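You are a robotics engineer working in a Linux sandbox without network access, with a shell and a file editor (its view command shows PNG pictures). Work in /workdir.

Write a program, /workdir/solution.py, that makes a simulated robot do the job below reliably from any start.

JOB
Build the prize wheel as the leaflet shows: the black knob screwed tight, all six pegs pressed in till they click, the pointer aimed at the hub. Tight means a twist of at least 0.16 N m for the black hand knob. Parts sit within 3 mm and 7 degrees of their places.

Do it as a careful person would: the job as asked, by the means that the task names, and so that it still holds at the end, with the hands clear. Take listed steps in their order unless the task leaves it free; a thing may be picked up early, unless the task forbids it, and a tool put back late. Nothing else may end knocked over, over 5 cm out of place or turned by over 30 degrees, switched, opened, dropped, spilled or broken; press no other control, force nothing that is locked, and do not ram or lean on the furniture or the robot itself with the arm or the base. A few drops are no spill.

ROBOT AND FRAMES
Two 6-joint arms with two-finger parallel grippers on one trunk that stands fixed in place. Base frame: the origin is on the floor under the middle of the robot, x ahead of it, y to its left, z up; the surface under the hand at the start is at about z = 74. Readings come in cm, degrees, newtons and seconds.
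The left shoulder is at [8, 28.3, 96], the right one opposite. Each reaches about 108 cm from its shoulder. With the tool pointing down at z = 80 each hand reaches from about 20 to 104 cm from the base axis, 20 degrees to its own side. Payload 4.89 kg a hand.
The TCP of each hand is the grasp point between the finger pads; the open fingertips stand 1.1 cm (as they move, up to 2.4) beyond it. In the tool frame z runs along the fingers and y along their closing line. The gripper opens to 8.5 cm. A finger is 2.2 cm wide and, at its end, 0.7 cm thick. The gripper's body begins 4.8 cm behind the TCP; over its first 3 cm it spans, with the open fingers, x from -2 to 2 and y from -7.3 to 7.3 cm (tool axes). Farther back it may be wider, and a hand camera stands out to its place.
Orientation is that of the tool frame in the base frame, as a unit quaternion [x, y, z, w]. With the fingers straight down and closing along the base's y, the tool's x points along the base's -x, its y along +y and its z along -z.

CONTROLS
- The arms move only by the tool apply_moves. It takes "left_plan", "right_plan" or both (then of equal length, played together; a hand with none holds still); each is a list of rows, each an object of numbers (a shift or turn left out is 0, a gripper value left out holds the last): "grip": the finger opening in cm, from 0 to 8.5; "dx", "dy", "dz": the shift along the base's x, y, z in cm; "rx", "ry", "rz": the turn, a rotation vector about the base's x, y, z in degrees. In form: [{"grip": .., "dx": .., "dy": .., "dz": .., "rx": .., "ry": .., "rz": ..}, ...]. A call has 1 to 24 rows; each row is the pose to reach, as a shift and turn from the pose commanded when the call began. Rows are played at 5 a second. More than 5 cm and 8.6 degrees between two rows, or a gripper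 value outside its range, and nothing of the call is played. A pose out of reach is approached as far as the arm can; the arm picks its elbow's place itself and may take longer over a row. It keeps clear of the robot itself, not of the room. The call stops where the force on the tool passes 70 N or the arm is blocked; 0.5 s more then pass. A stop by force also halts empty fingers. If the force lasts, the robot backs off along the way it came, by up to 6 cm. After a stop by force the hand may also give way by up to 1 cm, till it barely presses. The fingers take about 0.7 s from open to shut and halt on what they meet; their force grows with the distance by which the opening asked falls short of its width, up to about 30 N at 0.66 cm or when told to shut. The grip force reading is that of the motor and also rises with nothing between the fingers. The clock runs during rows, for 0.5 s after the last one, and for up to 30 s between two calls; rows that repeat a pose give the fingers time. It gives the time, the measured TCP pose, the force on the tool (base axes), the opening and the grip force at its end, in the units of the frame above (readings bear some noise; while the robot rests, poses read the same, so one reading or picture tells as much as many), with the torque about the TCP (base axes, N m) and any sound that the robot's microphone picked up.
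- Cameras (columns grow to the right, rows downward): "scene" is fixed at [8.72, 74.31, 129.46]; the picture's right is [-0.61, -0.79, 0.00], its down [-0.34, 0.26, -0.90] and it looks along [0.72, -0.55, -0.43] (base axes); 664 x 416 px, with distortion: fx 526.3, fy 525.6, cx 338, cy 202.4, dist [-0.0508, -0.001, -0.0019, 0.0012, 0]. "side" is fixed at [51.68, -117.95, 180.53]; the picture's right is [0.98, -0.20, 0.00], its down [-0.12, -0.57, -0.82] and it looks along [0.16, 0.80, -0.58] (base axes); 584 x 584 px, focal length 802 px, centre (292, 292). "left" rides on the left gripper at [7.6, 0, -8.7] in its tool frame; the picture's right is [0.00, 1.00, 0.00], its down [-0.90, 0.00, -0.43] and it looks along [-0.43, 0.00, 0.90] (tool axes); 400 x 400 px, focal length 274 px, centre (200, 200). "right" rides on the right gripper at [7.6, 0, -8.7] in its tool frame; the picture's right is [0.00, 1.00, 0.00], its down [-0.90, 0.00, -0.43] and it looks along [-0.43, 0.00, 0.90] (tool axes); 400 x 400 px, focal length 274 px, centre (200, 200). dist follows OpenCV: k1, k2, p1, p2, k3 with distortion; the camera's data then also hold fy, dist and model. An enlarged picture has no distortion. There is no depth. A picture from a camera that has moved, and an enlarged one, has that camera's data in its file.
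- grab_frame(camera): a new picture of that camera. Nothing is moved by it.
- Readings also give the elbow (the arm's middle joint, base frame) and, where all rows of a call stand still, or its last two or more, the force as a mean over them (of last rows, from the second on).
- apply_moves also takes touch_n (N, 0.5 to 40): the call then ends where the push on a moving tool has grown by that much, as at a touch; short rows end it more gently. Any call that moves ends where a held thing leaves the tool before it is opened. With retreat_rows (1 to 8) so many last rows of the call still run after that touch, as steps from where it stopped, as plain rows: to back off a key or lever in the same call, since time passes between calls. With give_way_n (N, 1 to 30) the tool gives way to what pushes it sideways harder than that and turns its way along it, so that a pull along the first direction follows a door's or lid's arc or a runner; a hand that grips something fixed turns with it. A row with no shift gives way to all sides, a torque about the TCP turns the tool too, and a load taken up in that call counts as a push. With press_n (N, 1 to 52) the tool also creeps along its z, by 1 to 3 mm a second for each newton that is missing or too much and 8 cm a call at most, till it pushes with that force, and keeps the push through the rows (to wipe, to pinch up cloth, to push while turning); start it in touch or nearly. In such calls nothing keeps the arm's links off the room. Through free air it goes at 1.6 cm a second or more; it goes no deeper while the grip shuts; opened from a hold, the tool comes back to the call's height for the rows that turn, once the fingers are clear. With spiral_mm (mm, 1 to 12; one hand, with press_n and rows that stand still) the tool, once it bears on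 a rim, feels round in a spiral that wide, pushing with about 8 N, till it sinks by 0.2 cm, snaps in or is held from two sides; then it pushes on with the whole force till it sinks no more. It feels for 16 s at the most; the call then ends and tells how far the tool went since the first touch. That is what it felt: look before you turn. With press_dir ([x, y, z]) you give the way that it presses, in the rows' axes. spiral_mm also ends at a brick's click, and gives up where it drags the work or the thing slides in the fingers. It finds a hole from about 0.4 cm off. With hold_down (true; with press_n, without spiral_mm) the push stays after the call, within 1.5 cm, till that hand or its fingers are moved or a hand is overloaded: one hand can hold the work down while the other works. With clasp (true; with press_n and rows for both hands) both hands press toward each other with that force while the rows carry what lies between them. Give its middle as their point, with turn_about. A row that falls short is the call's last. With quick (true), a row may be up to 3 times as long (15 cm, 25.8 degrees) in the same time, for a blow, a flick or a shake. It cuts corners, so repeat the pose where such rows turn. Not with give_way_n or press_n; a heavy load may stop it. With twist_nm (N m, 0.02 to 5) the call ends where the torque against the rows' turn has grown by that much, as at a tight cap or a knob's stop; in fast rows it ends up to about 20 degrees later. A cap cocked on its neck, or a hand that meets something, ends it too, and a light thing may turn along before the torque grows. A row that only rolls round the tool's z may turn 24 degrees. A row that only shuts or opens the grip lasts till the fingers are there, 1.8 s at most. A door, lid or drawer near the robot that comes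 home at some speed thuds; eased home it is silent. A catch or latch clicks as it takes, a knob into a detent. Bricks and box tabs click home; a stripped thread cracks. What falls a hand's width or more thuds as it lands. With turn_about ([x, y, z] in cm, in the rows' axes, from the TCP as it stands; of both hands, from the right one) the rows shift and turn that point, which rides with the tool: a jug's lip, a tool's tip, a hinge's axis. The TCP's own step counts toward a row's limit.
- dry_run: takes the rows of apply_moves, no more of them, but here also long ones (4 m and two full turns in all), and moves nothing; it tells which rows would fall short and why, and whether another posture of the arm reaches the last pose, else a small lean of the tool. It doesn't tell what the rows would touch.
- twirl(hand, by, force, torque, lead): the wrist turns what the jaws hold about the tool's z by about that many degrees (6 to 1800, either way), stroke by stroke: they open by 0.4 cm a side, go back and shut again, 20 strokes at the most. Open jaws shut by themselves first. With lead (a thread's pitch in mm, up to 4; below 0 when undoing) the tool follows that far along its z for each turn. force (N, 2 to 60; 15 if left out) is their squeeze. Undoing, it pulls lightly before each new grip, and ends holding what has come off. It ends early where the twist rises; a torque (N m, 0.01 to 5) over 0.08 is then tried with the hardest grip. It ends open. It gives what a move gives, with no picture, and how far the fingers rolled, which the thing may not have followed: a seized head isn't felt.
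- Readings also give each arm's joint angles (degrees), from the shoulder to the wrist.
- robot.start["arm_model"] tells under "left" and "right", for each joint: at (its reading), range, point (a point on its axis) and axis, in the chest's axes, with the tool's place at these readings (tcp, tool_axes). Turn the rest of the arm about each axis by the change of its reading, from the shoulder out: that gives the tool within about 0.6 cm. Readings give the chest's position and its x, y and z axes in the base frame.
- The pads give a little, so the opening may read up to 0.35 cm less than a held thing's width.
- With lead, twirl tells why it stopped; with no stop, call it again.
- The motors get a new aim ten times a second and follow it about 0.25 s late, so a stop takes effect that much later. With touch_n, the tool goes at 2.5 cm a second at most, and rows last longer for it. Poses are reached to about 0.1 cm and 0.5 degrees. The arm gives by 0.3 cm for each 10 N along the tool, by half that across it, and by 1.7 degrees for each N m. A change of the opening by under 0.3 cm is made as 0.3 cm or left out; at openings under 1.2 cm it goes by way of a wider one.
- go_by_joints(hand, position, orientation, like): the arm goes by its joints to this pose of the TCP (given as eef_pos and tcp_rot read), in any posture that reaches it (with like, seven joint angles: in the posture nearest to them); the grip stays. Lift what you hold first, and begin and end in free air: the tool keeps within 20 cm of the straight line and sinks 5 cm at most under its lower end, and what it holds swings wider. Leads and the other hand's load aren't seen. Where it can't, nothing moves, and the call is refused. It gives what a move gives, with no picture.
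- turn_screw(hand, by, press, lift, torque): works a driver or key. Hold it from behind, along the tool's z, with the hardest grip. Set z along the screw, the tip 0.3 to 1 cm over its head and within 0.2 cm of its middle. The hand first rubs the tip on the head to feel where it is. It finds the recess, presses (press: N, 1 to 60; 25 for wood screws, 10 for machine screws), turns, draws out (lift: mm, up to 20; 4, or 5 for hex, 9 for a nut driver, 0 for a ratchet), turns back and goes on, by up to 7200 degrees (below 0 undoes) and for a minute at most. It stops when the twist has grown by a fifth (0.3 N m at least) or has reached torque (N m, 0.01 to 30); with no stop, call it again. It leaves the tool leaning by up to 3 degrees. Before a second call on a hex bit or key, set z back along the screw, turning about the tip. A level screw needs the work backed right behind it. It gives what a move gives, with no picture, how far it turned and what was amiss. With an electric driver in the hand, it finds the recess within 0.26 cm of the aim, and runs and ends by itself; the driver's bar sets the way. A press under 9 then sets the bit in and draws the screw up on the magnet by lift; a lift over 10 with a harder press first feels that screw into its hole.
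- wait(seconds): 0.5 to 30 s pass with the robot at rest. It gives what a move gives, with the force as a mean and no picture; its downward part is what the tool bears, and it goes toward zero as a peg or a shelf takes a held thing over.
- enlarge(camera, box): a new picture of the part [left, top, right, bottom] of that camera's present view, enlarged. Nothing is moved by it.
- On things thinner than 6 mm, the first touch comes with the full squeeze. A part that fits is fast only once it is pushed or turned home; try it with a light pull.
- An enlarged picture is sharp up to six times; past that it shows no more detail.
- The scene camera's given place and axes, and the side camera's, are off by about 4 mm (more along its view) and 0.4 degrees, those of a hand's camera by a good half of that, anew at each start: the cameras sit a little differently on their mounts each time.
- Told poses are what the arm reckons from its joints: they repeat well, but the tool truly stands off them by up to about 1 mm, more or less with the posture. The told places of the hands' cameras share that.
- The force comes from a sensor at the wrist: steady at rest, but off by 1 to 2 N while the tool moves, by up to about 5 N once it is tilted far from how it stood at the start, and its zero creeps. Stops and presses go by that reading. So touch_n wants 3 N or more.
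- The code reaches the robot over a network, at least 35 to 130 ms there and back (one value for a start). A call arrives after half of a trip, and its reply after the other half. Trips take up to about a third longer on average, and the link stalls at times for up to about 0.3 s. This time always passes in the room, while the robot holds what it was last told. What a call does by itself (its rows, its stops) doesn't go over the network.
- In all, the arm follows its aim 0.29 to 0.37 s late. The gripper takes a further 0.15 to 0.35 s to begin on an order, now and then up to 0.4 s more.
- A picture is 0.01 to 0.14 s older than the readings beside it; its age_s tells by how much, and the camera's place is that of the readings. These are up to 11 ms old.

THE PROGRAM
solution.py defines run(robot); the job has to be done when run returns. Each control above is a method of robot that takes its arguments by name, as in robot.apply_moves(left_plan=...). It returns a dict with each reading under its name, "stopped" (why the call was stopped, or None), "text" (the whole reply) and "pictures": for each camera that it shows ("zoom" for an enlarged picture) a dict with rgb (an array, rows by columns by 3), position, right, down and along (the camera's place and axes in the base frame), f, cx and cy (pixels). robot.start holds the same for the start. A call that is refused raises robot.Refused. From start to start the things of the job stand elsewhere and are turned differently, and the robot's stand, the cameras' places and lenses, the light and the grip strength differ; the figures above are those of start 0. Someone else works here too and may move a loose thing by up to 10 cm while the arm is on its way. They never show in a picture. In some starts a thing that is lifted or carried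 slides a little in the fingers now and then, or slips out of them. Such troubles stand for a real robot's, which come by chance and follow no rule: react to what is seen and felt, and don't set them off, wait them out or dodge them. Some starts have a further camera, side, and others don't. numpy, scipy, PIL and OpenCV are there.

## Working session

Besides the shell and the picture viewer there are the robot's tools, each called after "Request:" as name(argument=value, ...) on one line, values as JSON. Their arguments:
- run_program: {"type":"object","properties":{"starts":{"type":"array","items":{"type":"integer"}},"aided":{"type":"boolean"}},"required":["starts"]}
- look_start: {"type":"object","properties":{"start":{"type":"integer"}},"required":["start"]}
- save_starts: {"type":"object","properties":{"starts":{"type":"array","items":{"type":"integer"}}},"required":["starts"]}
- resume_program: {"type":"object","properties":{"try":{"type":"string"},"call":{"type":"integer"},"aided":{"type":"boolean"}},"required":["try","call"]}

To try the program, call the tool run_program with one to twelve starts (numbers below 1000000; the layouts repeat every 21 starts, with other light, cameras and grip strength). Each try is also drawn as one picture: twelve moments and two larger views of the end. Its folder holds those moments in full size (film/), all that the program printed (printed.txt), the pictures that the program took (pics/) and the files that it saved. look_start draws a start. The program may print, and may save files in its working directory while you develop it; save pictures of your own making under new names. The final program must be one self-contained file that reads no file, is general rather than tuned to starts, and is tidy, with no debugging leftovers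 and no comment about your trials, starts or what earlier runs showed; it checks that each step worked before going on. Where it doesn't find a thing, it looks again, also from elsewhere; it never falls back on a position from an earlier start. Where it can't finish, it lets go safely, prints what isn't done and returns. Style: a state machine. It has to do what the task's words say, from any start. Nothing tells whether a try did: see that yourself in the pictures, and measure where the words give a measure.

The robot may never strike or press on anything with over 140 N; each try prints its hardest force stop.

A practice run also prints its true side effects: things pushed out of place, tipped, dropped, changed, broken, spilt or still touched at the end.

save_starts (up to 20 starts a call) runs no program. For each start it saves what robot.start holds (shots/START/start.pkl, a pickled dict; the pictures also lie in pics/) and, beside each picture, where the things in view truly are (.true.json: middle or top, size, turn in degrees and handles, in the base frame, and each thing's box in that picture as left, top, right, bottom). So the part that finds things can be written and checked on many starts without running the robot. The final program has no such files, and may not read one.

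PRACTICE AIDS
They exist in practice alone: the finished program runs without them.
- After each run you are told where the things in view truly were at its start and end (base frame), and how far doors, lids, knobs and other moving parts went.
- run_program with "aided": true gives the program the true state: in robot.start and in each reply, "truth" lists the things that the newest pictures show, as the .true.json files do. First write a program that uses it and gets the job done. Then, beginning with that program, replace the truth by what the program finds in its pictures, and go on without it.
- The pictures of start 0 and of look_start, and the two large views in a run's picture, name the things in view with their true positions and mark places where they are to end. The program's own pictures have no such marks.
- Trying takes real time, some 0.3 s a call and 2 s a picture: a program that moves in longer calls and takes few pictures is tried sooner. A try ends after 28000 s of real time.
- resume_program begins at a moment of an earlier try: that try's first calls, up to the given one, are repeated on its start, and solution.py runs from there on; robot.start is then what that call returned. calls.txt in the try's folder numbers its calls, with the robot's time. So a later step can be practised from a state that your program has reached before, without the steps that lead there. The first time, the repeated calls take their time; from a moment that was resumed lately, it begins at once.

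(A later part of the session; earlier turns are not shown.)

```bash
cd /workdir; cat src/3_vision.py
```

```text
# ---------------------------------------------------------------------------- seeing

def table_colour(rgb):
    """The table's mean colour in a picture, or None if too little of it shows."""
    soft = cv2.blur(rgb.astype(np.float32), (5, 5))
    r, g, b = soft.transpose(2, 0, 1)
    green = (g > 1.08 * r) & (g < 1.5 * r) & (g > 1.02 * b) & (g < 1.45 * b) & (g > 30)
    return np.median(soft[green], axis=0) if green.mean() > 0.08 else None


class View:
    """A hand camera's picture, split into hue and lightness, with the poses of camera and tool."""

    def __init__(self, picture, colour, tool, mount):
        self.tool, self.eye = tool, tool @ mount
        self.focal, self.centre = picture['f'], np.array([picture['cx'], picture['cy']])
        soft = (cv2.GaussianBlur(picture['rgb'].astype(np.float32), (0, 0), 1.0) + 4) / (np.float32(colour) + 4)
        self.red = np.log(soft[..., 0] / soft[..., 1])
        self.blue = np.log(soft[..., 2] / soft[..., 1])
        self.light = np.log(soft.max(axis=2))
        self.hidden = np.zeros(self.light.shape, np.uint8)
        self.maps = {}

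    def map(self, colour):
        if colour not in self.maps:
            self.maps[colour] = np.float32(colour(self))
        return self.maps[colour]

    def pixels(self, in_camera):
        return in_camera[..., :2] / np.maximum(in_camera[..., 2:], 0.5) * self.focal + self.centre

    def project(self, points):
        return self.pixels(apply(inv(self.eye), points))

    def onto(self, pixel, z):
        """The point at height z that a pixel shows."""
        ray = self.eye[:3, :3] @ np.r_[(pixel - self.centre) / self.focal, 1.0]
        return self.eye[:3, 3] + ray * (z - self.eye[2, 3]) / min(ray[2], -1e-3)

    def scale(self, point):
        """Pixels for each cm at a point."""
        return self.focal / max(apply(inv(self.eye), point)[2], 1.0)

    def cover(self, pieces, pose):
        """The pixels that a body covers."""
        mask = np.zeros_like(self.hidden)
        for piece in pieces:
            hull = cv2.convexHull(np.float32(self.project(apply(pose, piece))))
            cv2.fillConvexPoly(mask, np.int32(np.round((hull - 0.5) * 16)), 1, shift=4)
        return mask

    def hide(self, pieces, pose):
        self.hidden |= cv2.dilate(self.cover(pieces, pose), np.ones((7, 7), np.uint8))

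    def shows(self, points):
        px = self.project(points)
        return ((px > 2) & (px < np.array(self.light.shape[::-1]) - 2)).all(axis=-1) & (sample(self.hidden, px) < 0.1)

    def at(self, colour, points):
        return sample(self.map(colour), self.project(points))

    def floor_plan(self, z, cell=0.4, span=36.0):
        """A grid of points at height z round what the camera looks at; x runs down the rows."""
        middle = self.onto(np.array(self.light.shape[::-1]) / 2, z)
        steps = np.arange(-span, span, cell)
        x, y = np.meshgrid(middle[0] + steps, middle[1] + steps, indexing='ij')
        return np.stack([x, y, np.full_like(x, z)], axis=-1)


def sample(image, px):
    px = np.asarray(px, np.float32)
    if px.size == 0:
        return np.zeros(px.shape[:-1])
    grid = px.reshape(len(px) if px.ndim > 1 else 1, -1, 2) - 0.5
    values = cv2.remap(np.float32(image), grid, None, cv2.INTER_LINEAR, borderMode=cv2.BORDER_REPLICATE)
    return values.reshape(px.shape[:-1])


@dataclass
class Trace:
    """Points of a body's outline and where a picture shows the edge at each of them."""
    view: View
    points: np.ndarray
    edges: np.ndarray
    normals: np.ndarray
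    weights: np.ndarray

    def gaps(self, in_camera):
        return ((self.view.pixels(apply(in_camera, self.points)) - self.edges) * self.normals).sum(axis=1)


def outline(view, pieces, in_camera, spacing=4.0):
    """Points along a body's visible silhouette, with their pixels and outward normals."""
    points, normals = [], []
    for piece in pieces:
        px = view.pixels(apply(in_camera, piece))
        start = cv2.convexHull(np.float32(px), returnPoints=False).ravel()
        end = np.roll(start, -1)
        side = px[end] - px[start]
        length = norm(side, axis=1) + 1e-9
        way = np.r_[0, np.cumsum(length)]
        count = int(np.clip(way[-1] / spacing, 12, 300))
        along = (np.arange(count) + 0.5) * way[-1] / count
        i = np.searchsorted(way, along) - 1
        share = ((along - way[i]) / length[i])[:, None]
        points.append(piece[start[i]] * (1 - share) + piece[end[i]] * share)
        normals.append(np.c_[side[i, 1], -side[i, 0]] / length[i, None])
    points, normals = np.vstack(points), np.vstack(normals)
    px = view.pixels(apply(in_camera, points))
    pose = view.eye @ in_camera
    keep = view.shows(apply(pose, points)) & (sample(view.cover(pieces, pose), px + 2 * normals) < 0.3)
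    return points[keep], px[keep], normals[keep]


def trace(view, pieces, colour, in_camera, reach):
    """Seeks, up to reach pixels across the outline, where the colour ends."""
    points, px, normals = outline(view, pieces, in_camera)
    across = np.arange(-reach - 3, reach + 4.0)
    profile = sample(view.map(colour), px[:, None] + across[:, None] * normals[:, None])
    fall = sum(k * profile[:, i:i + 2 * reach + 1] for i, k in enumerate((0.25, 0.4, 0.35, 0, -0.35, -0.4, -0.25)))
    rows = np.arange(len(px))
    best = np.argmax(fall * (1 - 0.3 * (across[3:-3] / reach) ** 2), axis=1)
    peak = np.clip(best, 1, 2 * reach - 1)
    before, at, after = fall[rows, peak - 1], fall[rows, peak], fall[rows, peak + 1]
    offset = peak - reach + np.clip(0.5 * (before - after) / np.minimum(before - 2 * at + after, -1e-6), -1, 1)
    return Trace(view, points, px + offset[:, None] * normals, normals, ramp(fall[rows, best], 0.08, 0.35))


def solve(traces, place, values, spread, softness=1.0):
    """The values that lay the outlines on their edges; place(values, view) is the body's pose in a camera."""
    def residuals(v):
        return np.concatenate([t.gaps(place(v, t.view)) * t.weights for t in traces] + [v / spread])
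    return least_squares(residuals, values, loss='cauchy', f_scale=softness, x_scale=np.minimum(spread, 1), max_nfev=15).x


def fit(marks, views, place, spread, reach=12, values=None):
    """Fits outlines from coarse to fine. Returns the values and the share of the outline that lies on an edge."""
    spread = np.array(spread, float)
    values = np.zeros(len(spread)) if values is None else values
    for px in (reach, max(reach * 2 // 3, 4), max(reach // 3, 3), 3):
        traces = [trace(v, pieces, colour, place(values, v), px) for v in views for pieces, colour in marks]
        values = solve(traces, place, values, spread, max(1.0, px / 4))
    hits = np.concatenate([(np.abs(t.gaps(place(values, t.view))) < 2) * t.weights for t in traces])
    return values, hits.sum() / max(len(hits), 20)


def refine(marks, views, pose, slack=0.3, rise=0.0, tilt=0.0, turn=30.0):
    """Corrects a pose that is off by up to slack; it may also rise, tilt and turn by about as much as given."""
    def moved(v):
        return frame(pose[:3, 3]) @ nudge(v[:3], v[3:]) @ posed((0, 0, 0), pose[:3, :3])
    reach = int(np.clip(slack * max(v.scale(pose[:3, 3]) for v in views), 4, 45))
    spread = np.maximum([5, 5, rise, tilt, tilt, turn], 1e-4)
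    values, quality = fit(marks, views, lambda v, view: inv(view.eye) @ moved(v), spread, reach)
    return moved(values), quality


def refine_hold(kind, view, hold):
    """Corrects a held part's pose in the tool frame: it can slide and pitch between the pads."""
    waist = apply(hold, kind.waist)

    def moved(v):
        return nudge(waist + (v[0], 0, v[1]), (0, v[2], 0)) @ frame(-waist) @ hold @ frame(yaw=v[3])
    spread = (0.5, 0.3, 3.0, 10.0 if kind is WHEEL else 1e-4)
    values, quality = fit(kind.marks, [view], lambda v, _: inv(view.eye) @ view.tool @ moved(v), spread, int(0.25 * view.scale(apply(view.tool, waist))))
    return moved(values), quality


def fit_mount(kind, views, pose):
    """The camera's pose on its hand and a resting part's pose that agree with all views, and how well they do."""
    pieces = kind.marks[0][0]
    mount = inv(views[0].tool) @ views[0].eye
    spread = np.array([5, 5, 5, 0.5, 0.5, 1.0, 1, 1, 1])

    def place(v, view):
        return inv(view.tool @ mount @ nudge(v[3:6], v[6:])) @ frame(v[:3]) @ pose
    pairs = []
    for view in views:
        expected = centroid(view.cover(pieces, pose))
        patches = [centroid(mask) for mask in blobs(view, kind.blob) if mask.sum() > 0.3 * view.cover(pieces, pose).sum()]
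        shift = min(patches, key=lambda c: norm(c - expected), default=expected) - expected
        pairs.append((view, view.project(pose[:3, 3]) + shift))
    values = least_squares(lambda v: np.concatenate([(view.pixels(place(v, view)[:3, 3]) - px) / 4 for view, px in pairs] + [v / spread]),
                           np.zeros(9), loss='soft_l1').x
    values, quality = fit(kind.marks, views, place, spread, 18, values)
    return mount @ nudge(values[3:6], values[6:]), frame(values[:3]) @ pose, quality


def blobs(view, colour):
    """The solid patches of a colour, as masks."""
    mask = (view.map(colour) > 0.45) & (view.hidden == 0)
    labels, count = ndimage.label(ndimage.binary_opening(ndimage.binary_fill_holes(mask), np.ones((3, 3))))
    sizes = np.bincount(labels.ravel())
    return [np.uint8(labels == i) for i in range(1, count + 1) if sizes[i] >= 20]


def centroid(mask):
    m = cv2.moments(mask, binaryImage=True)
    return np.array([m['m10'], m['m01']]) / max(m['m00'], 1) + 0.5


def ground(view, mask):
    """What a patch lies on, judged by the colours round it: cloth, birch, walnut, painted or None."""
    gap = int(2 + 0.08 * math.sqrt(mask.sum()))
    distance = cv2.distanceTransform(1 - mask, cv2.DIST_L2, 3)
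    ring = (distance > gap) & (distance < 2.5 * gap) & (view.hidden == 0)
    if not ring.any():
        return None
    share = {c: (view.map(c)[ring] > 0.3).mean() for c in (cloth, birch, walnut, painted)}
    share[walnut] -= share[birch]
    best = max(share, key=share.get)
    return best if share[best] > 0.3 else None


def overlay(view, mask, pieces, pose):
    """Slides a body at its height onto a patch. Returns its pose and how well the two cover each other."""
    z = apply(pose, np.vstack(pieces))[:, 2].mean()
    target = view.onto(centroid(mask), z)
    pose = frame((*(target - pose[:3, 3])[:2], 0)) @ pose
    pose = frame(target - view.onto(centroid(view.cover(pieces, pose)), z)) @ pose
    cover = view.cover(pieces, pose) & (1 - view.hidden)
    return pose, (cover & mask).sum() / max((cover | mask).sum(), 1)


def spot_small(kind, view):
    """The likely poses of a small part in a view, with their scores, best first."""
    pieces = kind.marks[0][0]
    found = []
    for mask in blobs(view, kind.blob):
        level = {cloth: 0.0, birch: kind.tray, walnut: BASE_TOP, painted: WHEEL_FACE}.get(ground(view, mask))
        if level is None:
            continue
        pose, score = overlay(view, mask, pieces, frame((0, 0, level)))
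        if score > 0.3 and kind.period:
            turns = np.arange(0, kind.period, 10)
            pose, score = max((overlay(view, mask, pieces, pose @ frame(yaw=a)) for a in turns), key=lambda o: o[1])
        if score > 0.55:
            found.append((pose, score))
    return sorted(found, key=lambda o: -o[1])


def spot_wheel(view, z):
    """The wheel with its underside at height z, by the order of its colours round the hub."""
    grid = view.floor_plan(z + 1.0)
    px, seen = view.project(grid), view.shows(grid)
    phases = sum(sample(tint(view, red, blue, 0.22, 0.28), px) * np.exp(-1j * math.radians(30 + 60 * k))
                 for k, (red, blue) in enumerate(SECTOR_HUES))
    steps = np.arange(-21, 22) * 0.4
    offsets = steps[:, None] + 1j * steps[None, :]
    kernel = np.exp(1j * np.angle(offsets)) * (np.abs(offsets) > 2.5) * (np.abs(offsets) < 8.3)
    match = signal.fftconvolve(phases * seen, kernel[::-1, ::-1], mode='same') / np.abs(kernel).sum()
    best = np.unravel_index(np.abs(match).argmax(), match.shape)
    if abs(match[best]) < 0.28:
        return []
    return [(frame((*grid[best][:2], z), math.degrees(np.angle(match[best]))), abs(match[best]))]


def spot_axle(view):
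    """The bare base's axle, as the middle of a round of walnut with the table about it."""
    grid = view.floor_plan(BASE_TOP)
    wood, green = (np.float32(view.at(colour, grid) * view.shows(grid)) for colour in (walnut, cloth))
    steps = np.arange(-30, 31) * 0.4
    radii = np.hypot(steps[:, None], steps[None, :])
    inside, border = (np.float32(mask) / mask.sum() for mask in (radii < 9.8, (radii > 10.2) & (radii < 12)))
    match = cv2.filter2D(wood - green, -1, inside) * np.sqrt(np.maximum(cv2.filter2D(green, -1, border), 0))
    best = np.unravel_index(match.argmax(), match.shape)
    return [(frame((*grid[best][:2], 0)), match[best])] if match[best] > 0.35 else []


def turn_to_nose(view, axle):
    """The base's pose about an axle, turned to where the most walnut stands out."""
    nose = np.array([(x, y, BASE_TOP) for x in np.arange(10.3, 13.4, 0.3) for y in np.linspace(-1, 1, 9) * (14.2 - x) * 0.85])
    poses = [frame((*axle[:2, 3], 0), yaw) for yaw in range(0, 360, 4)]
    points = np.array([apply(pose, nose) for pose in poses])
    wood = view.at(walnut, points) * (1 - view.at(birch, points)) - view.at(cloth, points)
    return poses[(wood * view.shows(points)).mean(axis=1).argmax()]


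def free_spots(view, radius):
    """Places with bare table that far all round, the roomiest and nearest first."""
    grid = view.floor_plan(0.0)
    free = (view.at(cloth, grid) > 0.2) & view.shows(grid)
    room = 0.4 * ndimage.distance_transform_edt(np.pad(ndimage.binary_closing(free), 1))[1:-1, 1:-1]
    points, room = grid[::5, ::5, :2].reshape(-1, 2), room[::5, ::5].ravel()
    order = np.argsort(0.2 * (points[:, 0] + np.abs(points[:, 1])) - np.minimum(room, radius + 2))
    return [points[i] for i in order if room[i] > radius]
```

```bash
cd /workdir; cat src/4_arm.py src/5_plan.py
```

```text
# ---------------------------------------------------------------------------- the arms

WIDE = 8.5
MOUNT = posed((7.57, 0, -8.65), np.array([[0, 1, 0], [-0.9026, 0, -0.4305], [-0.4305, 0, 0.9026]]).T)
ARM_LENGTH, WRIST_OFFSET, WRIST_LINK, WRIST_TO_TCP = 81.7, 13.4, 10.0, 24.2
TABLE = 74.0                # a first guess; each arm measures the table's height for itself
CRUISE = 10.4               # the lowest point of hand and load travels this far over the table
DOWN = [0.0, 0.0, -1.0]


class Setback(Exception):
    """A step went wrong, and the job has to look again before it goes on."""


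def tip_length(opening):
    """How far the fingertips stand beyond the TCP."""
    return float(np.interp(opening, (0, 1.3, 2.5, 4.0, 5.5, 7.0, 8.5), (2.36, 2.39, 2.35, 2.2, 1.96, 1.58, 1.06)))


def box(*layers):
    """The corners of a body in the tool frame, from layers of (least x, most x, least y, most y, z)."""
    return np.array([(x, y, z) for x0, x1, y0, y1, z in layers for x in (x0, x1) for y in (y0, y1)], float)


def hand_pieces(opening):
    """The fingers, their links and the palm, as convex pieces in the tool frame."""
    tip, half = tip_length(opening), opening / 2
    finger = [box((-0.85, 0.85, half, half + 0.7, tip), (-1.1, 1.1, half, half + 0.7, tip - 0.4),
                  (-1.1, 1.1, half, half + 0.7, tip - 3.8)),
              box((-0.8, 0.8, half + 0.7, half + 1.0, tip - 0.65), (-0.8, 0.8, half + 0.7, half + 1.45, tip - 1.1),
                  (-1.3, 1.3, half + 0.5, half + 1.45, tip - 3.6)),
              box((-1.6, 1.6, half + 0.1, half + 2.6, tip - 3.6), (-2, 2, 0.7 + 0.3 * half, 6.4 + 0.22 * half, -6.5))]
    return finger + [piece * (1, -1, 1) for piece in finger] + [box((-2, 2, -3, 3, -4.8), (-2, 2, -3, 3, -6.5))]


@functools.lru_cache(None)
def hand_points(opening):
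    """Points along all edges of the hand, with its camera and what stands out behind, in the tool frame."""
    rear = [box((6.3, 9.8, -1.5, 1.5, -8.0), (6.3, 9.8, -1.5, 1.5, -11.2)),
            box((-5.3, 6.3, -1.5, 1.5, -8.0), (-5.3, 6.3, -3.8, 3.8, -11.7))]
    pairs = np.array([pair for piece in hand_pieces(opening) + rear for pair in itertools.combinations(piece, 2)])
    share = np.linspace(0, 1, 7)[:, None, None]
    points = (pairs[:, 0] * (1 - share) + pairs[:, 1] * share).reshape(-1, 3)
    return points[np.unique(np.round(points / 0.45), axis=0, return_index=True)[1]]


class Arm:
    """One arm with its gripper and camera. The closing line is always kept level."""

    def __init__(self, robot, name):
        self.robot, self.name, self.reading = robot, name, robot.start
        self.side = 1 if name == 'left' else -1
        self.shoulder = np.array([6.0, 42.0 * self.side, 96.0 - TABLE])
        self.colour = table_colour(robot.start['pictures'][name]['rgb'])
        self.mount, self.table, self.calibrated = MOUNT, TABLE, False
        self.aim = self.pose                    # the pose last commanded
        self.load, self.hold = None, None       # the kind of part in the fingers and its pose in the tool frame

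    @property
    def pose(self):
        axes = Rotation.from_quat(self.reading[f'{self.name}_tcp_rot']).as_matrix()
        return raised(posed(self.reading[f'{self.name}_eef_pos'], axes), -self.table)

    @property
    def opening(self):
        return self.reading[f'{self.name}_opening']

    @property
    def force(self):
        return np.array(self.reading[f'{self.name}_wrist_force'])

    def outward(self, point):
        """The heading of the arm's plane with the wrist over a point."""
        way = point[:2] - self.shoulder[:2]
        return heading(way) + self.side * math.degrees(math.asin(WRIST_OFFSET / max(norm(way), 20)))

    def posture(self, tool):
        """For a tool pose: how much farther the arm could stretch, the wrist's roll and the wrist's first joint."""
        wrist = tool[:3, 3] - WRIST_TO_TCP * tool[:3, 2]
        plane = self.outward(wrist)
        link = np.cross(tool[:3, 2], direction(plane + 90))
        link /= norm(link)
        joint = wrist - WRIST_LINK * link
        spare = ARM_LENGTH - math.hypot((joint - self.shoulder) @ direction(plane), joint[2] - self.shoulder[2])
        return spare, heading((-tool[:3, 0] @ link, tool[:3, 1] @ link)), joint

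    def within_reach(self, tool):
        """The pose drawn toward the shoulder as far as it has to be."""
        while self.posture(tool)[0] < 0.6:
            tool = frame(-0.3 * direction(heading(tool[:2, 3] - self.shoulder[:2]))) @ tool
        return tool

    def lowest(self, tool):
        """The height of the lowest point of hand and load."""
        points = hand_points(0.0)
        if self.load:
            points = np.vstack([points, apply(self.hold, self.load.points)])
        return apply(tool, points)[:, 2].min()

    def aloft(self, tool):
        return self.within_reach(raised(tool, max(CRUISE - self.lowest(tool), 0)))

    def vantage(self, point, distance, turn=0.0, lean=0.0):
        """A pose at a safe height with a point that far ahead of the fingers, leaning out as needed."""
        def aimed(angle):
            tool = tool_at(point, self.outward(point) + turn, angle) @ frame((0, 0, -distance))
            return raised(tool, max(CRUISE - self.lowest(tool), 0))
        while lean < 25 and self.posture(aimed(lean))[0] < 1:
            lean += 5
        return self.within_reach(aimed(lean))

    def call(self, control, **arguments):
        """Gives an order. Returns why it was stopped, or None."""
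        self.reading = getattr(self.robot, control)(**arguments)
        # The motors leave a small error standing. Only what goes beyond it tells that the aim has changed.
        pose = self.pose
        shift = np.clip(self.aim[:3, 3] - pose[:3, 3], -0.06, 0.06)
        turn = np.clip(Rotation.from_matrix(self.aim[:3, :3] @ pose[:3, :3].T).as_rotvec(degrees=True), -0.3, 0.3)
        exact = self.reading['stopped'] is None and control == 'apply_moves' and 'press_n' not in arguments
        self.aim = posed(pose[:3, 3] + shift, nudge(shift, turn)[:3, :3] @ pose[:3, :3]) if exact else pose
        return self.reading['stopped']

    def play(self, rows, **options):
        return self.call('apply_moves', **{f'{self.name}_plan': rows}, **options)

    def move(self, *poses, step=3.5, grip=None, **options):
        """Goes in straight legs through the poses, step cm a row. Returns why it was stopped, or None."""
        def place(tool):
            middle = self.outward(tool[:3, 3])
            return np.r_[tool[:3, 3], middle + wrap(yaw_of(tool) - middle), lean_of(tool)]
        path = []
        for a, b in itertools.pairwise(map(place, (self.aim, *poses))):
            rows = math.ceil(max(norm((b - a)[:3]) / step, norm((b - a)[3:]) / 7.5) - 0.02)
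            path += [a + (b - a) * i / rows for i in range(1, rows + 1)]
        path = [tool_at(p[:3], *p[3:]) for p in path] + [poses[-1]]
        for first in range(0, len(path), 20):
            now, leg = self.aim, path[first:first + 20]
            rows = [row(tool[:3, 3] - now[:3, 3], tool[:3, :3] @ now[:3, :3].T, grip) for tool in leg]
            self.aim = leg[-1]
            if self.play(rows, **options):
                break
        return self.reading['stopped']

    def go(self, *poses, **options):
        """A move through free air."""
        if self.move(*poses, **options):
            raise Setback(f'the {self.name} arm was stopped on its way')

    def travel(self, goal, grip=None):
        """Goes up, across and down to a pose."""
        self.go(self.aloft(self.aim), self.aloft(goal), goal, step=2.5 if self.load else 4.0, grip=grip)

    def press(self, force, rows=5, **options):
        """Pushes straight down on the spot."""
        return self.play([row()] * rows, press_n=force, press_dir=DOWN, **options)

        self.play([row(grip=opening)])

    def look(self, point=None, size=None):
        """The camera's whole view, or the part that many cm wide round a point, enlarged."""
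        if point is None:
            picture, = self.robot.grab_frame(camera=self.name)['pictures'].values()
        else:
            whole = self.robot.start['pictures'][self.name]
            side = whole['rgb'].shape[0]
            x, y, depth = apply(inv(self.pose @ self.mount), point)
            half = int(np.clip(whole['f'] * size / max(depth, 1) / 2, side / 12 + 1, side / 2 - 1))
            u, v = (int(np.clip(side / 2 + whole['f'] * a / max(depth, 1), half, side - half)) for a in (x, y))
            picture = self.robot.enlarge(camera=self.name, box=[u - half, v - half, u + half, v + half])['pictures']['zoom']
        if self.colour is None:
            self.colour = table_colour(picture['rgb'])
        axes = Rotation.from_matrix(np.c_[picture['right'], picture['down'], picture['along']] @ MOUNT[:3, :3].T)
        view = View(picture, self.colour, posed(self.pose[:3, 3], axes.as_matrix()), self.mount)
        view.hide(hand_pieces(self.opening), view.tool)
        return view

    def look_past(self, point=None, size=None):
        """A view in which the part in the fingers counts as hidden too."""
        view = self.look(point, size)
        if self.load:
            view.hide(self.load.solid, view.tool @ self.hold)
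        return view


def row(shift=(0, 0, 0), turn=np.eye(3), grip=None):
    values = (*shift, *Rotation.from_matrix(turn).as_rotvec(degrees=True))
    entries = dict(zip(('dx', 'dy', 'dz', 'rx', 'ry', 'rz'), map(float, values)))
    return entries if grip is None else {**entries, 'grip': float(grip)}


# ---------------------------------------------------------------------------- choosing a hand and a grasp

JAW_GAP = 1.2               # the jaws are this much wider than a part that they are about to take
LET_GO = 0.6                # and this much wider than one that they release
PAD = np.array([(x, 0, -z) for x in np.linspace(-1.1, 1.1, 45) for z in np.arange(0, 3.8, 0.05) if abs(x) < 0.86 + 0.625 * z])


@dataclass
class Plan:
    cost: float = math.inf
    arm: Arm = None
    yaw: float = 0.0
    lean: float = 0.0


def pillars(things):
    """Rows of (x, y, radius, top): upright cylinders round the pieces of (kind, pose) pairs."""
    rows = [(0, 0, 0, 0)]
    for kind, pose in things:
        for piece in kind.solid:
            points = apply(pose, piece)
            middle = (points.min(axis=0) + points.max(axis=0))[:2] / 2
            rows.append((*middle, norm(points[:, :2] - middle, axis=1).max(), points[:, 2].max()))
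    return np.array(rows)


def grasp(kind, pose, yaw, lean):
    """The tool pose that has the pads well over a part and the fingertips clear of what it lies on."""
    pad = apply(tool_at((0, 0, 0), yaw, lean), PAD + (0, 0, tip_length(kind.width)))
    waist = apply(pose, kind.waist)
    height = pose[2, 3] + kind.tips - pad[:, 2].min()
    off_level = np.abs(pad[:, 2] + height - waist[2])
    level = pad[off_level < off_level.min() + 0.08]
    return tool_at((*(waist[:2] - level[:, :2].mean(axis=0)), height), yaw, lean)


def strain(arm, tool, opening, rise, obstacles):
    """How awkward a pose is, with a straight way of rise above it; infinite if it can't be taken."""
    spare, roll, _ = arm.posture(raised(tool, rise))
    if spare < 0.6 or abs(roll) > 155:
        return math.inf
    points = apply(tool, hand_points(opening))
    near = obstacles[(obstacles[:, 3] > points[:, 2].min()) & (norm(obstacles[:, :2] - tool[:2, 3], axis=1) < obstacles[:, 2] + 17)]
    aside = np.hypot(points[:, :1] - near[:, 0], points[:, 1:2] - near[:, 1]) - near[:, 2]
    gap = np.maximum(aside, points[:, 2:] - near[:, 3]).min(initial=9.0)
    if gap < 0.15:
        return math.inf
    return abs(lean_of(tool)) / 10 + (roll / 70) ** 2 + 3 * max(1 - gap, 0) + 0.4 * max(3 - spare, 0)


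def clear_of(obstacles, pose):
    """The obstacles other than the part at a pose and what it is threaded on."""
    return obstacles[norm(obstacles[:, :2] - pose[:2, 3], axis=1) > 1.2]


def best_turn(arm, kind, hold, goal, obstacles):
    """The cost of setting a held part at a goal, and the best of the turns that leave the part looking the same."""
    others = clear_of(obstacles, goal)
    return min((strain(arm, goal @ frame(yaw=turn) @ inv(hold), kind.width + LET_GO, kind.stroke + 1, others), turn)
               for turn in np.arange(0, 360, kind.period or 15))


def make_plan(arms, kind, pose, goal, obstacles):
    """The easiest way to take a part from its pose to a goal in one grasp."""
    yaws = [yaw_of(pose) + grip for grip in kind.grips] or range(0, 360, 15)
    leans = range(-kind.max_lean, kind.max_lean + 1, 5)
    others = clear_of(obstacles, pose)
    picks = []
    for yaw, lean in itertools.product(yaws, leans):
        tool = grasp(kind, pose, yaw, lean)
        picks += [(Plan(strain(arm, tool, kind.width + JAW_GAP, kind.top, others), arm, yaw, lean), tool) for arm in arms]
    best, placing = Plan(), {}
    for plan, tool in sorted(picks, key=lambda pick: pick[0].cost):
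        if plan.cost >= best.cost:
            break
        hold = inv(tool) @ pose
        key = plan.arm, plan.lean, round(wrap(plan.yaw - yaw_of(pose), kind.period)) if kind.period else 0
        if key not in placing:
            placing[key] = best_turn(plan.arm, kind, hold, goal, obstacles)[0]
        plan.cost += placing[key]
        best = min(best, plan, key=lambda p: p.cost)
    return best
```

```bash
cd /workdir; cat src/6_bench.py src/7_job.py
```

```text
# ---------------------------------------------------------------------------- what stands where

@dataclass(eq=False)
class Step:
    kind: Kind
    offset: np.ndarray      # the seat, from the wheel for a peg and from the base otherwise
    hover: float            # from this high over the seat the camera sees past the part
    marks: list = None      # outlines at the seat, in its frame


@dataclass(eq=False)
class Sighting:
    kind: Kind
    pose: np.ndarray
    score: float


def leaflet():
    def under(kind, depth):
        return [([piece - (0, 0, depth) for piece in pieces], colour) for pieces, colour in kind.marks]
    return [Step(DISC, frame((0, 0, BASE_TOP)), 7.0),
            Step(WHEEL, frame((0, 0, WHEEL_SEAT)), 7.0),
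            Step(WASHER, frame((0, 0, HUB_TOP)), 4.0),
            Step(KNOB, frame((0, 0, KNOB_SEAT)), 4.5, under(WASHER, KNOB_SEAT - HUB_TOP)),
            *(Step(PEG, frame(HOLE_RING * direction(a) + (0, 0, WHEEL_FACE - WHEEL_SEAT)), 4.0, PEG_HOLE) for a in range(0, 360, 60)),
            Step(POST, frame((SOCKET, 0, BASE_TOP)), 4.6, POST_HOLE),
            Step(POINTER, frame((SOCKET, 0, POST_SHOULDER)), 6.0, under(POST, POST_SHOULDER - BASE_TOP))]


class Bench:
    """The base with what is built on it, and the loose parts as they were last seen."""

    def __init__(self):
        self.base, self.wheel = None, None
        self.todo, self.built, self.loose = leaflet(), [], []

    def seat(self, step):
        return (self.wheel if step.kind is PEG else self.base) @ step.offset

    def obstacles(self):
        fitted = [(step.kind, self.seat(step)) for step in self.built]
        return pillars([(BASE, self.base)] + fitted + [(part.kind, part.pose) for part in self.loose])

    def sightings(self, kind):
        return [part for part in self.loose if part.kind is kind]

    def can_lie(self, kind, pose):
        """Whether a loose part can be at a pose: not in the air beside the base, and not a fitted part."""
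        level = pose[2, 3]
        if level in (BASE_TOP, WHEEL_FACE) and (self.base is None or apart(pose, self.base) > 13):
            return False
        if level == WHEEL_FACE and self.wheel is None:
            return False
        return all(apart(pose, self.seat(step)) > 1.5 for step in self.built if step.kind is kind)

    def spot(self, kind, view):
        found = spot_wheel(view, 0.0) if kind is WHEEL else spot_small(kind, view)
        return [Sighting(kind, pose, score) for pose, score in found if self.can_lie(kind, pose)]

    def scan(self, view):
        """Notes the loose parts in a view, and forgets those that are no longer there."""
        for kind in {step.kind for step in self.todo}:
            seen = self.spot(kind, view)
            for old in self.sightings(kind):
                in_view = view.shows(apply(old.pose, kind.points)).mean() > 0.9
                if in_view or any(apart(old.pose, new.pose) < kind.radius + 1 for new in seen):
                    self.loose.remove(old)
            self.loose += seen

    def spot_base(self, view):
        """Finds the base anew in a view; tells whether it is there."""
        found = spot_axle(view) if self.wheel is None else spot_wheel(view, WHEEL_SEAT)
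        for pose, _ in found:
            if self.wheel is not None:
                self.wheel = pose
            self.base = turn_to_nose(view, pose)
        return bool(found)

    def track(self, views, slack):
        """Corrects the poses of base and wheel from views; tells whether they fit."""
        wheel, good = self.wheel, True
        if wheel is not None:
            wheel, quality = refine(WHEEL.marks, views, wheel, slack)
            good = quality > 0.5
            for view in views:
                view.hide(WHEEL.solid, wheel)
        base, quality = refine(BASE.marks, views, self.base, slack)
        if good and quality > 0.5:
            self.base, self.wheel = base, wheel
            return True
        return False


# ---------------------------------------------------------------------------- the job

STATIONS = ((75, 36), (76, -18), (78, 8), (88, 45), (88, 15), (88, -15), (62, -15), (62, 15), (62, 45), (75, 62), (75, -42))
CALIBRATION_VIEWS = ((0, 0, (0, 0, 16)), (65, 0, (3, 4, 9)), (30, 25, (-1, -3, 12)),
                     (-30, -15, (5, 4, 12)), (-65, 0, (3, -4, 9)), (0, 0, (0, 0, 6)))     # turn, lean, where in the tool frame
KNOB_TORQUE = 0.25          # N m
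MAX_SETBACKS = 8            # in one step


class State(enum.Enum):
    SURVEY = enum.auto()
    CALIBRATE = enum.auto()
    CHOOSE = enum.auto()
    FIND = enum.auto()
    PICK = enum.auto()
    SET_DOWN = enum.auto()
    AIM = enum.auto()
    INSERT = enum.auto()
    TIGHTEN = enum.auto()
    CLICK = enum.auto()
    CHECK = enum.auto()
    RECOVER = enum.auto()
    LEAVE = enum.auto()
    DONE = enum.auto()


class Job:
    """The state machine: each state is the method of its name and returns the next state."""

    def __init__(self, robot):
        self.arms = [Arm(robot, 'left'), Arm(robot, 'right')]
        self.arm = self.arms[0]         # the arm at work
        self.bench = Bench()
        self.step = None                # the step in hand
        self.part = None                # the loose part chosen for it
        self.rest = None                # where that part is set down on its way, if it takes two grasps
        self.goal = None                # where the held part is to go
        self.setbacks = 0

    def run(self):
        state = State.SURVEY
        while state is not State.DONE:
            try:
                state = getattr(self, state.name.lower())()
            except Setback as trouble:
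                print(f'{state.name.lower()}: {trouble}')
                self.setbacks += 1
                state = State.RECOVER if self.setbacks <= MAX_SETBACKS else State.LEAVE if state is not State.LEAVE else State.DONE

    # ------------------------------------------------------------------------ helpers

    def park(self, arm):
        """Takes an arm out of the way; a load stays over the table, where it came from."""
        if arm.load:
            arm.travel(arm.aloft(frame((*(self.part.pose - arm.aim @ arm.hold)[:2, 3], 0)) @ arm.aim))
            return
        spot = np.array([44.0, 46.0 * arm.side, 26.0])
        if norm(arm.pose[:3, 3] - spot) > 3:
            arm.travel(tool_at(spot, arm.outward(spot)))

    def other(self, arm):
        return self.arms[arm is self.arms[0]]

    def use(self, arm):
        """Gives the table to one arm."""
        self.park(self.other(arm))
        self.arm = arm
        return arm

    def stations(self):
        """Views of the table from one place after another."""
        for point in np.c_[STATIONS, np.zeros(len(STATIONS))]:
            free = [arm for arm in self.arms if arm.load is None]
            arm = self.use(min(free, key=lambda arm: norm(arm.shoulder - point)))
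            arm.travel(arm.vantage(point, 23))
            yield arm.look()

    def search(self, found, what):
        """Looks over the table until found() holds."""
        views = self.stations()
        while not found():
            view = next(views, None)
            if view is None:
                raise Setback(f'{what} is nowhere to be seen')
            if self.bench.base is None:
                self.bench.spot_base(view)
            self.bench.scan(view)

    def measure_base(self):
        """Measures the base from above, and seeks it if it has moved. A held wheel blocks its hand's view."""
        bench, worker = self.bench, self.arm
        try:
            for _ in range(3):
                arm = self.use(self.other(worker) if worker.load is WHEEL else worker)
                arm.travel(arm.vantage(bench.base[:3, 3], 21))
                if bench.track([arm.look_past()], 0.8):
                    return
                if not bench.spot_base(arm.look_past()) and not any(map(bench.spot_base, self.stations())):
                    break
            raise Setback('the base is nowhere to be seen')
        finally:
            self.arm = worker

    def inspect(self, part):
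        """Looks closely at a loose part and corrects its pose; forgets it if it isn't there."""
        kind, bench = part.kind, self.bench
        view = self.arm.look(apply(part.pose, kind.waist), 2 * kind.radius + 6)
        guesses = [new.pose for new in bench.spot(kind, view) if apart(new.pose, part.pose) < 3]
        for guess in guesses:
            pose, quality = refine(kind.marks, [view], guess, 0.4, turn=30 * bool(kind.period))
            if quality > 0.5:
                part.pose, part.score = pose, 1.0
                return
        bench.loose.remove(part)
        raise Setback(f'the {kind.name} is not where it was')

    def check_hold(self):
        """Makes sure that the part is still in the fingers and finds how it sits there."""
        arm = self.arm
        kind = arm.load
        if abs(arm.opening - kind.width) > 0.4:
            arm.load = None
            raise Setback(f'the {kind.name} is not in the fingers')
        view = arm.look(apply(arm.pose @ arm.hold, kind.waist), 2 * kind.radius + 3)
        return refine_hold(kind, view, arm.hold)

    def gap(self):
        """How far the held part is above its goal."""
        return (self.arm.pose @ self.arm.hold)[2, 3] - self.goal[2, 3]

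    def release(self):
        arm = self.arm
        kind = arm.load
        arm.set_grip(kind.width + LET_GO)
        arm.load = None
        arm.go(arm.within_reach(raised(arm.aim, kind.top + 0.3)), step=1.0)

    # ------------------------------------------------------------------------ states

    def survey(self):
        bench = self.bench
        self.search(lambda: bench.base is not None and all(bench.sightings(step.kind) for step in bench.todo), 'a part')
        return State.CALIBRATE

    def calibrate(self):
        """Finds how each camera sits on its hand, and the table's height, from several views of a round part."""
        for arm in reversed(self.arms):
            if arm.calibrated:
                continue
            rounds = [part for part in self.bench.loose if not part.kind.period]
            part = min(rounds, key=lambda p: max(norm(p.pose[:2, 3] - arm.shoulder[:2]), 75) - 20 * p.score - p.kind.radius)
            self.use(arm).travel(arm.vantage(part.pose[:3, 3], 16))
            self.inspect(part)
            middle, views = apply(part.pose, part.kind.waist), []
            for turn, lean, spot in CALIBRATION_VIEWS:
                arm.go(arm.within_reach(tool_at(middle, arm.outward(middle) + turn, lean) @ frame(-np.array(spot))))
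                views.append(arm.look(middle, 2 * part.kind.radius + 3.5))
            mount, pose, quality = fit_mount(part.kind, views, part.pose)
            if quality < 0.7:
                raise Setback(f'the {arm.name} camera could not be calibrated')
            arm.mount, arm.calibrated = mount, True
            arm.table += pose[2, 3] - part.pose[2, 3]
            arm.aim = raised(arm.aim, part.pose[2, 3] - pose[2, 3])
        self.measure_base()
        return State.CHOOSE

    def choose(self):
        """Takes the next step; of the holes, the farthest comes first, so that no peg stands in the hand's way."""
        todo = self.bench.todo
        if not todo:
            return State.LEAVE
        alike = [step for step in todo if step.kind is todo[0].kind]
        self.step = max(alike, key=lambda step: norm(self.bench.seat(step)[:2, 3] - self.arms[0].shoulder[:2]))
        return State.FIND

    def find(self):
        """Chooses the part and the hand, and looks at the part from near."""
        kind, bench = self.step.kind, self.bench
        self.search(lambda: bench.sightings(kind), f'the {kind.name}')
        seat, obstacles = bench.seat(self.step), bench.obstacles()
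        plans = {part: make_plan(self.arms, kind, part.pose, seat, obstacles) for part in bench.sightings(kind)}
        self.part = min(plans, key=lambda part: min(plans[part].cost, 12) - 25 * part.score)
        plan, self.rest = plans[self.part], None
        if plan.arm is None:
            plan, self.rest = self.plan_rest(seat, obstacles)
        arm = self.use(plan.arm)
        point = self.part.pose[:3, 3]
        arm.travel(arm.vantage(point, 12 + kind.radius / 2, wrap(plan.yaw - arm.outward(point)), plan.lean / 2), grip=kind.width + JAW_GAP)
        self.inspect(self.part)
        return State.PICK

    def plan_rest(self, seat, obstacles):
        """A free place on the table from which the part can go on to its seat, and the plan that takes it there."""
        kind, pose = self.part.kind, self.part.pose
        arm = self.arm
        arm.travel(arm.vantage(self.bench.base[:3, 3] - (12, 0, 0), 24))
        best = Plan(), None
        for spot in free_spots(arm.look(), kind.width / 2 + 2.6)[:6]:
            for yaw in range(0, kind.period or 1, 30):
                rest = frame((*spot, -kind.bottom), yaw)
                plan = make_plan(self.arms, kind, pose, rest, obstacles)
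                plan.cost += make_plan(self.arms, kind, rest, seat, obstacles).cost if plan.arm else 0
                if plan.cost < best[0].cost:
                    best = plan, rest
        if best[1] is None:
            self.bench.loose.remove(self.part)
            raise Setback(f'no hand can take the {kind.name} where it is')
        return best

    def pick(self):
        arm, part, kind = self.arm, self.part, self.part.kind
        goal = self.bench.seat(self.step) if self.rest is None else self.rest
        plan = make_plan([arm], kind, part.pose, goal, self.bench.obstacles())
        if plan.arm is None:
            raise Setback(f'the {arm.name} hand cannot take the {kind.name} after all')
        above = kind.top - kind.tips + 0.5
        arm.travel(arm.within_reach(raised(grasp(kind, part.pose, plan.yaw, plan.lean), above + 1.5)))
        before = yaw_of(part.pose)
        self.inspect(part)
        tool = grasp(kind, part.pose, plan.yaw + (wrap(yaw_of(part.pose) - before, kind.period) if kind.grips else 0), plan.lean)
        arm.go(raised(tool, above), step=1.0)
        arm.go(tool, step=0.5, touch_n=8)
        arm.set_grip(0)
        self.bench.loose.remove(part)
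        arm.load, arm.hold = kind, inv(arm.pose) @ part.pose
        arm.hold[1, 3] = 0
        self.check_hold()
        arm.go(raised(arm.aim, 0.8 - kind.bottom), step=0.4)
        return State.AIM if self.rest is None else State.SET_DOWN

    def set_down(self):
        arm = self.arm
        kind = arm.load
        self.goal = self.rest @ frame(yaw=best_turn(arm, kind, arm.hold, self.rest, self.bench.obstacles())[1])
        arm.travel(arm.within_reach(raised(self.goal @ inv(arm.hold), 1.5)))
        self.check_hold()
        arm.move(raised(self.goal @ inv(arm.hold), -0.05), step=0.4, touch_n=5)
        if self.gap() > 0.3:
            raise Setback(f'the {kind.name} met something on its way down')
        self.release()
        self.bench.loose.append(Sighting(kind, self.goal, 1.0))
        return State.FIND

    def aim(self):
        """Carries the part over its seat and measures both."""
        arm, step, bench = self.arm, self.step, self.bench
        kind = step.kind
        self.use(arm)
        cost, turn = best_turn(arm, kind, arm.hold, bench.seat(step), bench.obstacles())
        hover = raised(bench.seat(step) @ frame(yaw=turn) @ inv(arm.hold), step.hover)
        views = []
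        for aside in (5, -5) if kind is WHEEL else (0,):
            (arm.go if views else arm.travel)(arm.within_reach(hover @ frame((0, aside, 0))))
            views.append(arm.look_past())
        self.check_hold()
        if not bench.track(views, 0.6):
            raise Setback('the base is not where it was')
        seat = bench.seat(step)
        if step.marks:
            seat, quality = refine(step.marks, [arm.look_past(seat[:3, 3], 5)], seat, 0.25, turn=0)
            if quality < 0.4:
                raise Setback(f'the seat of the {kind.name} is not to be seen')
        self.goal = seat @ frame(yaw=turn)
        return State.INSERT

    def insert(self):
        arm, kind = self.arm, self.step.kind
        tool = self.goal @ inv(arm.hold)
        arm.go(raised(tool, kind.stroke + 0.4), step=1.0)
        arm.move(raised(tool, -0.05), step=0.25, touch_n=6)
        print('GAP', self.gap())
        if kind is KNOB:
            return State.TIGHTEN
        if self.gap() > 0.06:
            for force in (10, 15, 20, 25, 30):
                arm.press(force, rows=8)
                print('GAP', self.gap())
                if self.gap() < 0.04:
                    break
        if self.gap() > 0.2:
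            raise Setback(f'the {kind.name} does not go home')
        self.release()
        return State.CHECK

    def tighten(self):
        arm = self.arm
        for _ in range(4):
            arm.call('twirl', hand=arm.name, by=1800, force=20, torque=KNOB_TORQUE, lead=THREAD_PITCH)
            print('GAP', self.gap())
            if arm.reading['stopped']:
                break
        self.release()
        return State.CHECK

    def check(self):
        step, bench = self.step, self.bench
        if step.kind is WHEEL:
            bench.wheel = bench.seat(step)
        bench.todo.remove(step)
        bench.built.append(step)
        self.measure_base()
        self.setbacks = 0
        return State.CHOOSE

    def recover(self):
        """Backs off and looks again at what may have changed."""
        arm, bench = self.arm, self.bench
        if not all(a.calibrated for a in self.arms):
            bench.base, bench.loose = None, []
            return State.SURVEY
        arm.go(arm.aloft(arm.aim), step=1.0)
        if arm.load and abs(arm.opening - arm.load.width) > 0.4:
            arm.load = None
        if arm.load:
            self.measure_base()
            return State.AIM if self.rest is None else State.SET_DOWN
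        arm.travel(arm.vantage(arm.aim[:3, 3] * (1, 1, 0), 23), grip=WIDE)
        bench.scan(arm.look())
        self.measure_base()
        return State.CHOOSE

    def leave(self):
        for arm in self.arms:
            self.park(arm)
        if self.bench.todo:
            print('not done:', ', '.join(step.kind.name for step in self.bench.todo))
        return State.DONE


def run(robot):
    Job(robot).run()
```

```bash
cd /workdir; cat dev/footer.py dev/ed.py dev/load.py dev/sheet.py; ls dev runs; cat dev/t9.py
```

```text
# ======================= development logging =======================
import time as _time, traceback as _tb, pickle as _pk, sys as _sys
np.set_printoptions(precision=2, suppress=True, linewidth=220)
_S = {'n': 0, 'truth': {}, 'pic': 0}
def _p(pose): return '[%.2f %.2f %.2f y%.1f t%.1f]' % (*pose[:3, 3], yaw_of(pose), tilt_of(pose))
def _t(pose): return '[%.2f %.2f %.2f y%.1f l%.1f]' % (*pose[:3, 3], yaw_of(pose), lean_of(pose))
_call = Arm.call
def call(self, control, **a):
    r = _call(self, control, **a); _S['n'] += 1; R = self.reading
    extra = [l for l in R['text'].split('\n') if l.strip() and not l.startswith(('left_', 'right_', 'chest', 'time_s', 'left joints', 'right joints', 'stopped in', 'truth'))]
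    o = {k: v for k, v in a.items() if not k.endswith('_plan') and k != 'press_dir'}
    print('   #%d t%.0f %s %s %s F%s T%s o%.2f %s %s' % (_S['n'], R['time_s'], self.name[0], o or '', _t(self.pose), self.force, R[self.name + '_torque'], self.opening, ('STOP ' + r[:330]) if r else '', extra or ''))
    return r
Arm.call = call
_View = View.__init__
def vinit(self, picture, *a):
    _View(self, picture, *a); self.rgb = picture['rgb']; _S['n'] += 1; self.n = _S['n']
    self.raw = ({k: picture[k] for k in ('rgb', 'f', 'cx', 'cy')}, *a)
    _S.setdefault('views', {})[self.n] = self
View.__init__ = vinit
_look = Arm.look
def look(self, *a):
    v = _look(self, *a)
    _pk.dump((v.raw, self.opening, self.load and self.load.name, self.hold), open('v%04d.pkl' % v.n, 'wb'))
    return v
Arm.look = look
_fit = fit
def fit(marks, views, place, spread, reach=12, values=None):
    v, q = _fit(marks, views, place, spread, reach, values)
    for view in views:
        im = cv2.resize(np.uint8(255 * (view.rgb / 255.) ** .75), None, fx=1.5, fy=1.5, interpolation=cv2.INTER_CUBIC)
        for pieces, colour in marks:
            t = trace(view, pieces, colour, place(v, view), 3); px = view.pixels(apply(place(v, view), t.points)); g = t.gaps(place(v, view))
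            for p, w, gg in zip(px, t.weights, g): cv2.circle(im, tuple(np.int32(p * 1.5)), 1, (0, 255, 0) if w > .5 and abs(gg) < 2 else (255, 0, 0), -1)
        _S['pic'] += 1; cv2.imwrite('f%04d_%03d_%s_%02d.jpg' % (view.n, _S['pic'], marks[0][1].__name__, q * 99), im[..., ::-1])
    print('      fit v%d %s q%.2f' % (views[0].n, marks[0][1].__name__, q), v)
    return v, q
_refine = refine
def refine(*a, **k):
    p, q = _refine(*a, **k); print('        ->', _p(p)); return p, q
def _wrap(name):
    f = getattr(Job, name)
    def g(self):
        print('== %s %s  cpu %.0f' % (name, self.step.kind.name if self.step else '', _time.process_time()))
        r = f(self)
        if name == 'survey': print('   base', _p(self.bench.base)); [print('   ', s.kind.name, _p(s.pose), '%.2f' % s.score) for s in self.bench.loose]
        if name == 'calibrate': print('   tables', [a.table for a in self.arms])
        return r
    setattr(Job, name, g)
for _s in State:
    if hasattr(Job, _s.name.lower()): _wrap(_s.name.lower())
def run(robot):
    try:
        Job(robot).run()
    except Exception:
        print(_tb.format_exc())
def sub(f,a,b,n=1):
    f='/workdir/'+f; s=open(f).read(); assert s.count(a)>=1,(f,a)
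    assert n!=1 or s.count(a)==1,('several',f,a)
    open(f,'w').write(s.replace(a,b))
def between(f,a,b,new):
    f='/workdir/'+f; s=open(f).read(); i=s.index(a); j=s.index(b,i) if b else len(s); open(f,'w').write(s[:i]+new+s[j:])
G,K,V,A,P,B,J=['src/'+x for x in ('1_geometry.py','2_kit.py','3_vision.py','4_arm.py','5_plan.py','6_bench.py','7_job.py')]
import pickle, glob, sys
exec(''.join(open(f).read() for f in sorted(glob.glob('/workdir/src/[1-9]_*.py'))))
np.set_printoptions(precision=2,suppress=True,linewidth=200)
KINDS={k.name:k for k in (BASE,DISC,WHEEL,WASHER,KNOB,PEG,POST,POINTER)}
def load(run,n):
    raw,opening,name,hold=pickle.load(open(glob.glob('/workdir/runs/%03d_*/v%04d.pkl'%(run,n))[0],'rb'))
    v=View(*raw); v.hide(hand_pieces(opening),v.tool); v.rgb=raw[0]['rgb']; v.load=KINDS.get(name); v.hold=hold; v.n=n
    return v
def show(ims,cols=4,size=400):
    out=[]
    for im in ims:
        if im.ndim==2: im=np.dstack([np.uint8(np.clip(im,0,1)*255)]*3)
        out.append(cv2.resize(im,(size,size),interpolation=cv2.INTER_CUBIC))
    while len(out)%cols: out.append(np.zeros_like(out[0]))
    cv2.imwrite('/workdir/dev/a.png',np.vstack([np.hstack(out[i:i+cols]) for i in range(0,len(out),cols)])[...,::-1])
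def pic(v): return np.uint8(255*(v.rgb/255.)**.75)
def P(pose): return '[%.2f %.2f %.2f y%.1f t%.1f]' % (*pose[:3, 3], yaw_of(pose), tilt_of(pose))
import sys,glob,os,numpy as np,cv2
from PIL import Image
def sheet(fs,out,cols=4,size=400,gain=1.0):
    ims=[]
    for f in fs:
        im=np.array(Image.open(f).convert('RGB'))
        sc=size/max(im.shape[:2]); im=cv2.resize(im,(int(im.shape[1]*sc),int(im.shape[0]*sc)),interpolation=cv2.INTER_AREA if sc<1 else cv2.INTER_CUBIC)
        if gain!=1: im=(255*(im/255.)**(1/gain)).astype(np.uint8)
        im=np.pad(im,((0,size-im.shape[0]),(0,size-im.shape[1]),(0,0)))
        cv2.putText(im,os.path.basename(f)[:-4],(3,14),0,.45,(255,255,0),1); ims.append(im)
    while len(ims)%cols: ims.append(np.zeros((size,size,3),np.uint8))
    Image.fromarray(np.vstack([np.hstack(ims[i:i+cols]) for i in range(0,len(ims),cols)])).save(out)
if __name__=='__main__':
    # sheet.py glob from to cols size gain
    fs=sorted(glob.glob(sys.argv[1])); a=sys.argv[2:]+[None]*5
    fs=fs[int(a[0] or 0):int(a[1] or 999)]
    sheet(fs,'/workdir/dev/a.png',int(a[2] or 4),int(a[3] or 400),float(a[4] or 1)); print(len(fs))
dev:
a.png
all.txt
b.png
base.py
ed.py
footer.py
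load.py
m0.png
m1.png
m2.png
m3.png
mont.py
reach.py
sheet.py
t1.py
t10.py
t2.py
t3.py
t4.py
t5.py
t6.py
t7.py
t8.py
t9.py
vis.py

runs:
002_start3
003_start0
004_start0
005_start4
006_start7
007_start7
008_start7
009_start7
010_start7
import pickle, json, time, sys
exec(''.join(open('/workdir/src/'+f).read() for f in ('1_geometry.py','2_kit.py','3_vision.py','4_arm.py','5_plan.py')))
N={'base':BASE,'disc':DISC,'rainbow':WHEEL,'washer':WASHER,'knob':KNOB,'peg':PEG,'post':POST,'red pointer':POINTER}
def things(i):
    T={}
    for c in ['scene','left','right','side']:
        for t in json.load(open(f'/workdir/shots/{i}/pics/000_{c}.true.json'))['things']: T[(t['name'],tuple(t['centre']))]=t
    out=[]
    for t in T.values():
        for n,k in N.items():
            if n in t['name']:
                out.append((k,frame((*t['centre'][:2],k.tray),t['yaw'])@frame((-1.88 if k is BASE else .36 if k is POINTER else 0,0,0))))
    return out
class R: pass
for i in range(20):
    r=R(); r.start=pickle.load(open(f'/workdir/shots/{i}/start.pkl','rb')); arms=[Arm(r,'left'),Arm(r,'right')]
    T=things(i); base=[p for k,p in T if k is BASE][0]
    holes=sorted([base@frame(7.4*direction(a)+(0,0,3.8)) for a in range(0,360,60)],key=lambda p:-norm(p[:2,3]-(6,42)))
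    steps=[(DISC,raised(base,2)),(WHEEL,raised(base,2.8)),(WASHER,raised(base,5.6)),(KNOB,raised(base,6.2))]+[(PEG,h) for h in holes]+[(POST,base@frame((11.2,0,2))),(POINTER,base@frame((11.2,0,4.6)))]
    o=[]; t0=time.time()
    for k,goal in steps:
        ob=pillars(T)
        P=[(make_plan(arms,k,p,goal,ob),j) for j,(kk,p) in enumerate(T) if kk is k and p[2,3]==k.tray]
        pl,j=min(P,key=lambda x:x[0].cost)
        if pl.arm:
            hold=inv(grasp(k,T[j][1],pl.yaw,pl.lean))@T[j][1]; c,turn=best_turn(pl.arm,k,hold,goal,ob); y2=yaw_of(goal@frame(yaw=turn)@inv(hold))
        o.append('%s:%s'%(k.name[:3],'%s%d/%d>%d(%.1f)'%(pl.arm.name[0],pl.lean,wrap(pl.yaw),y2,pl.cost) if pl.arm else '--'))
        T[j]=(k,goal)
    print(i,'%.0fs'%(time.time()-t0),' '.join(o))
```

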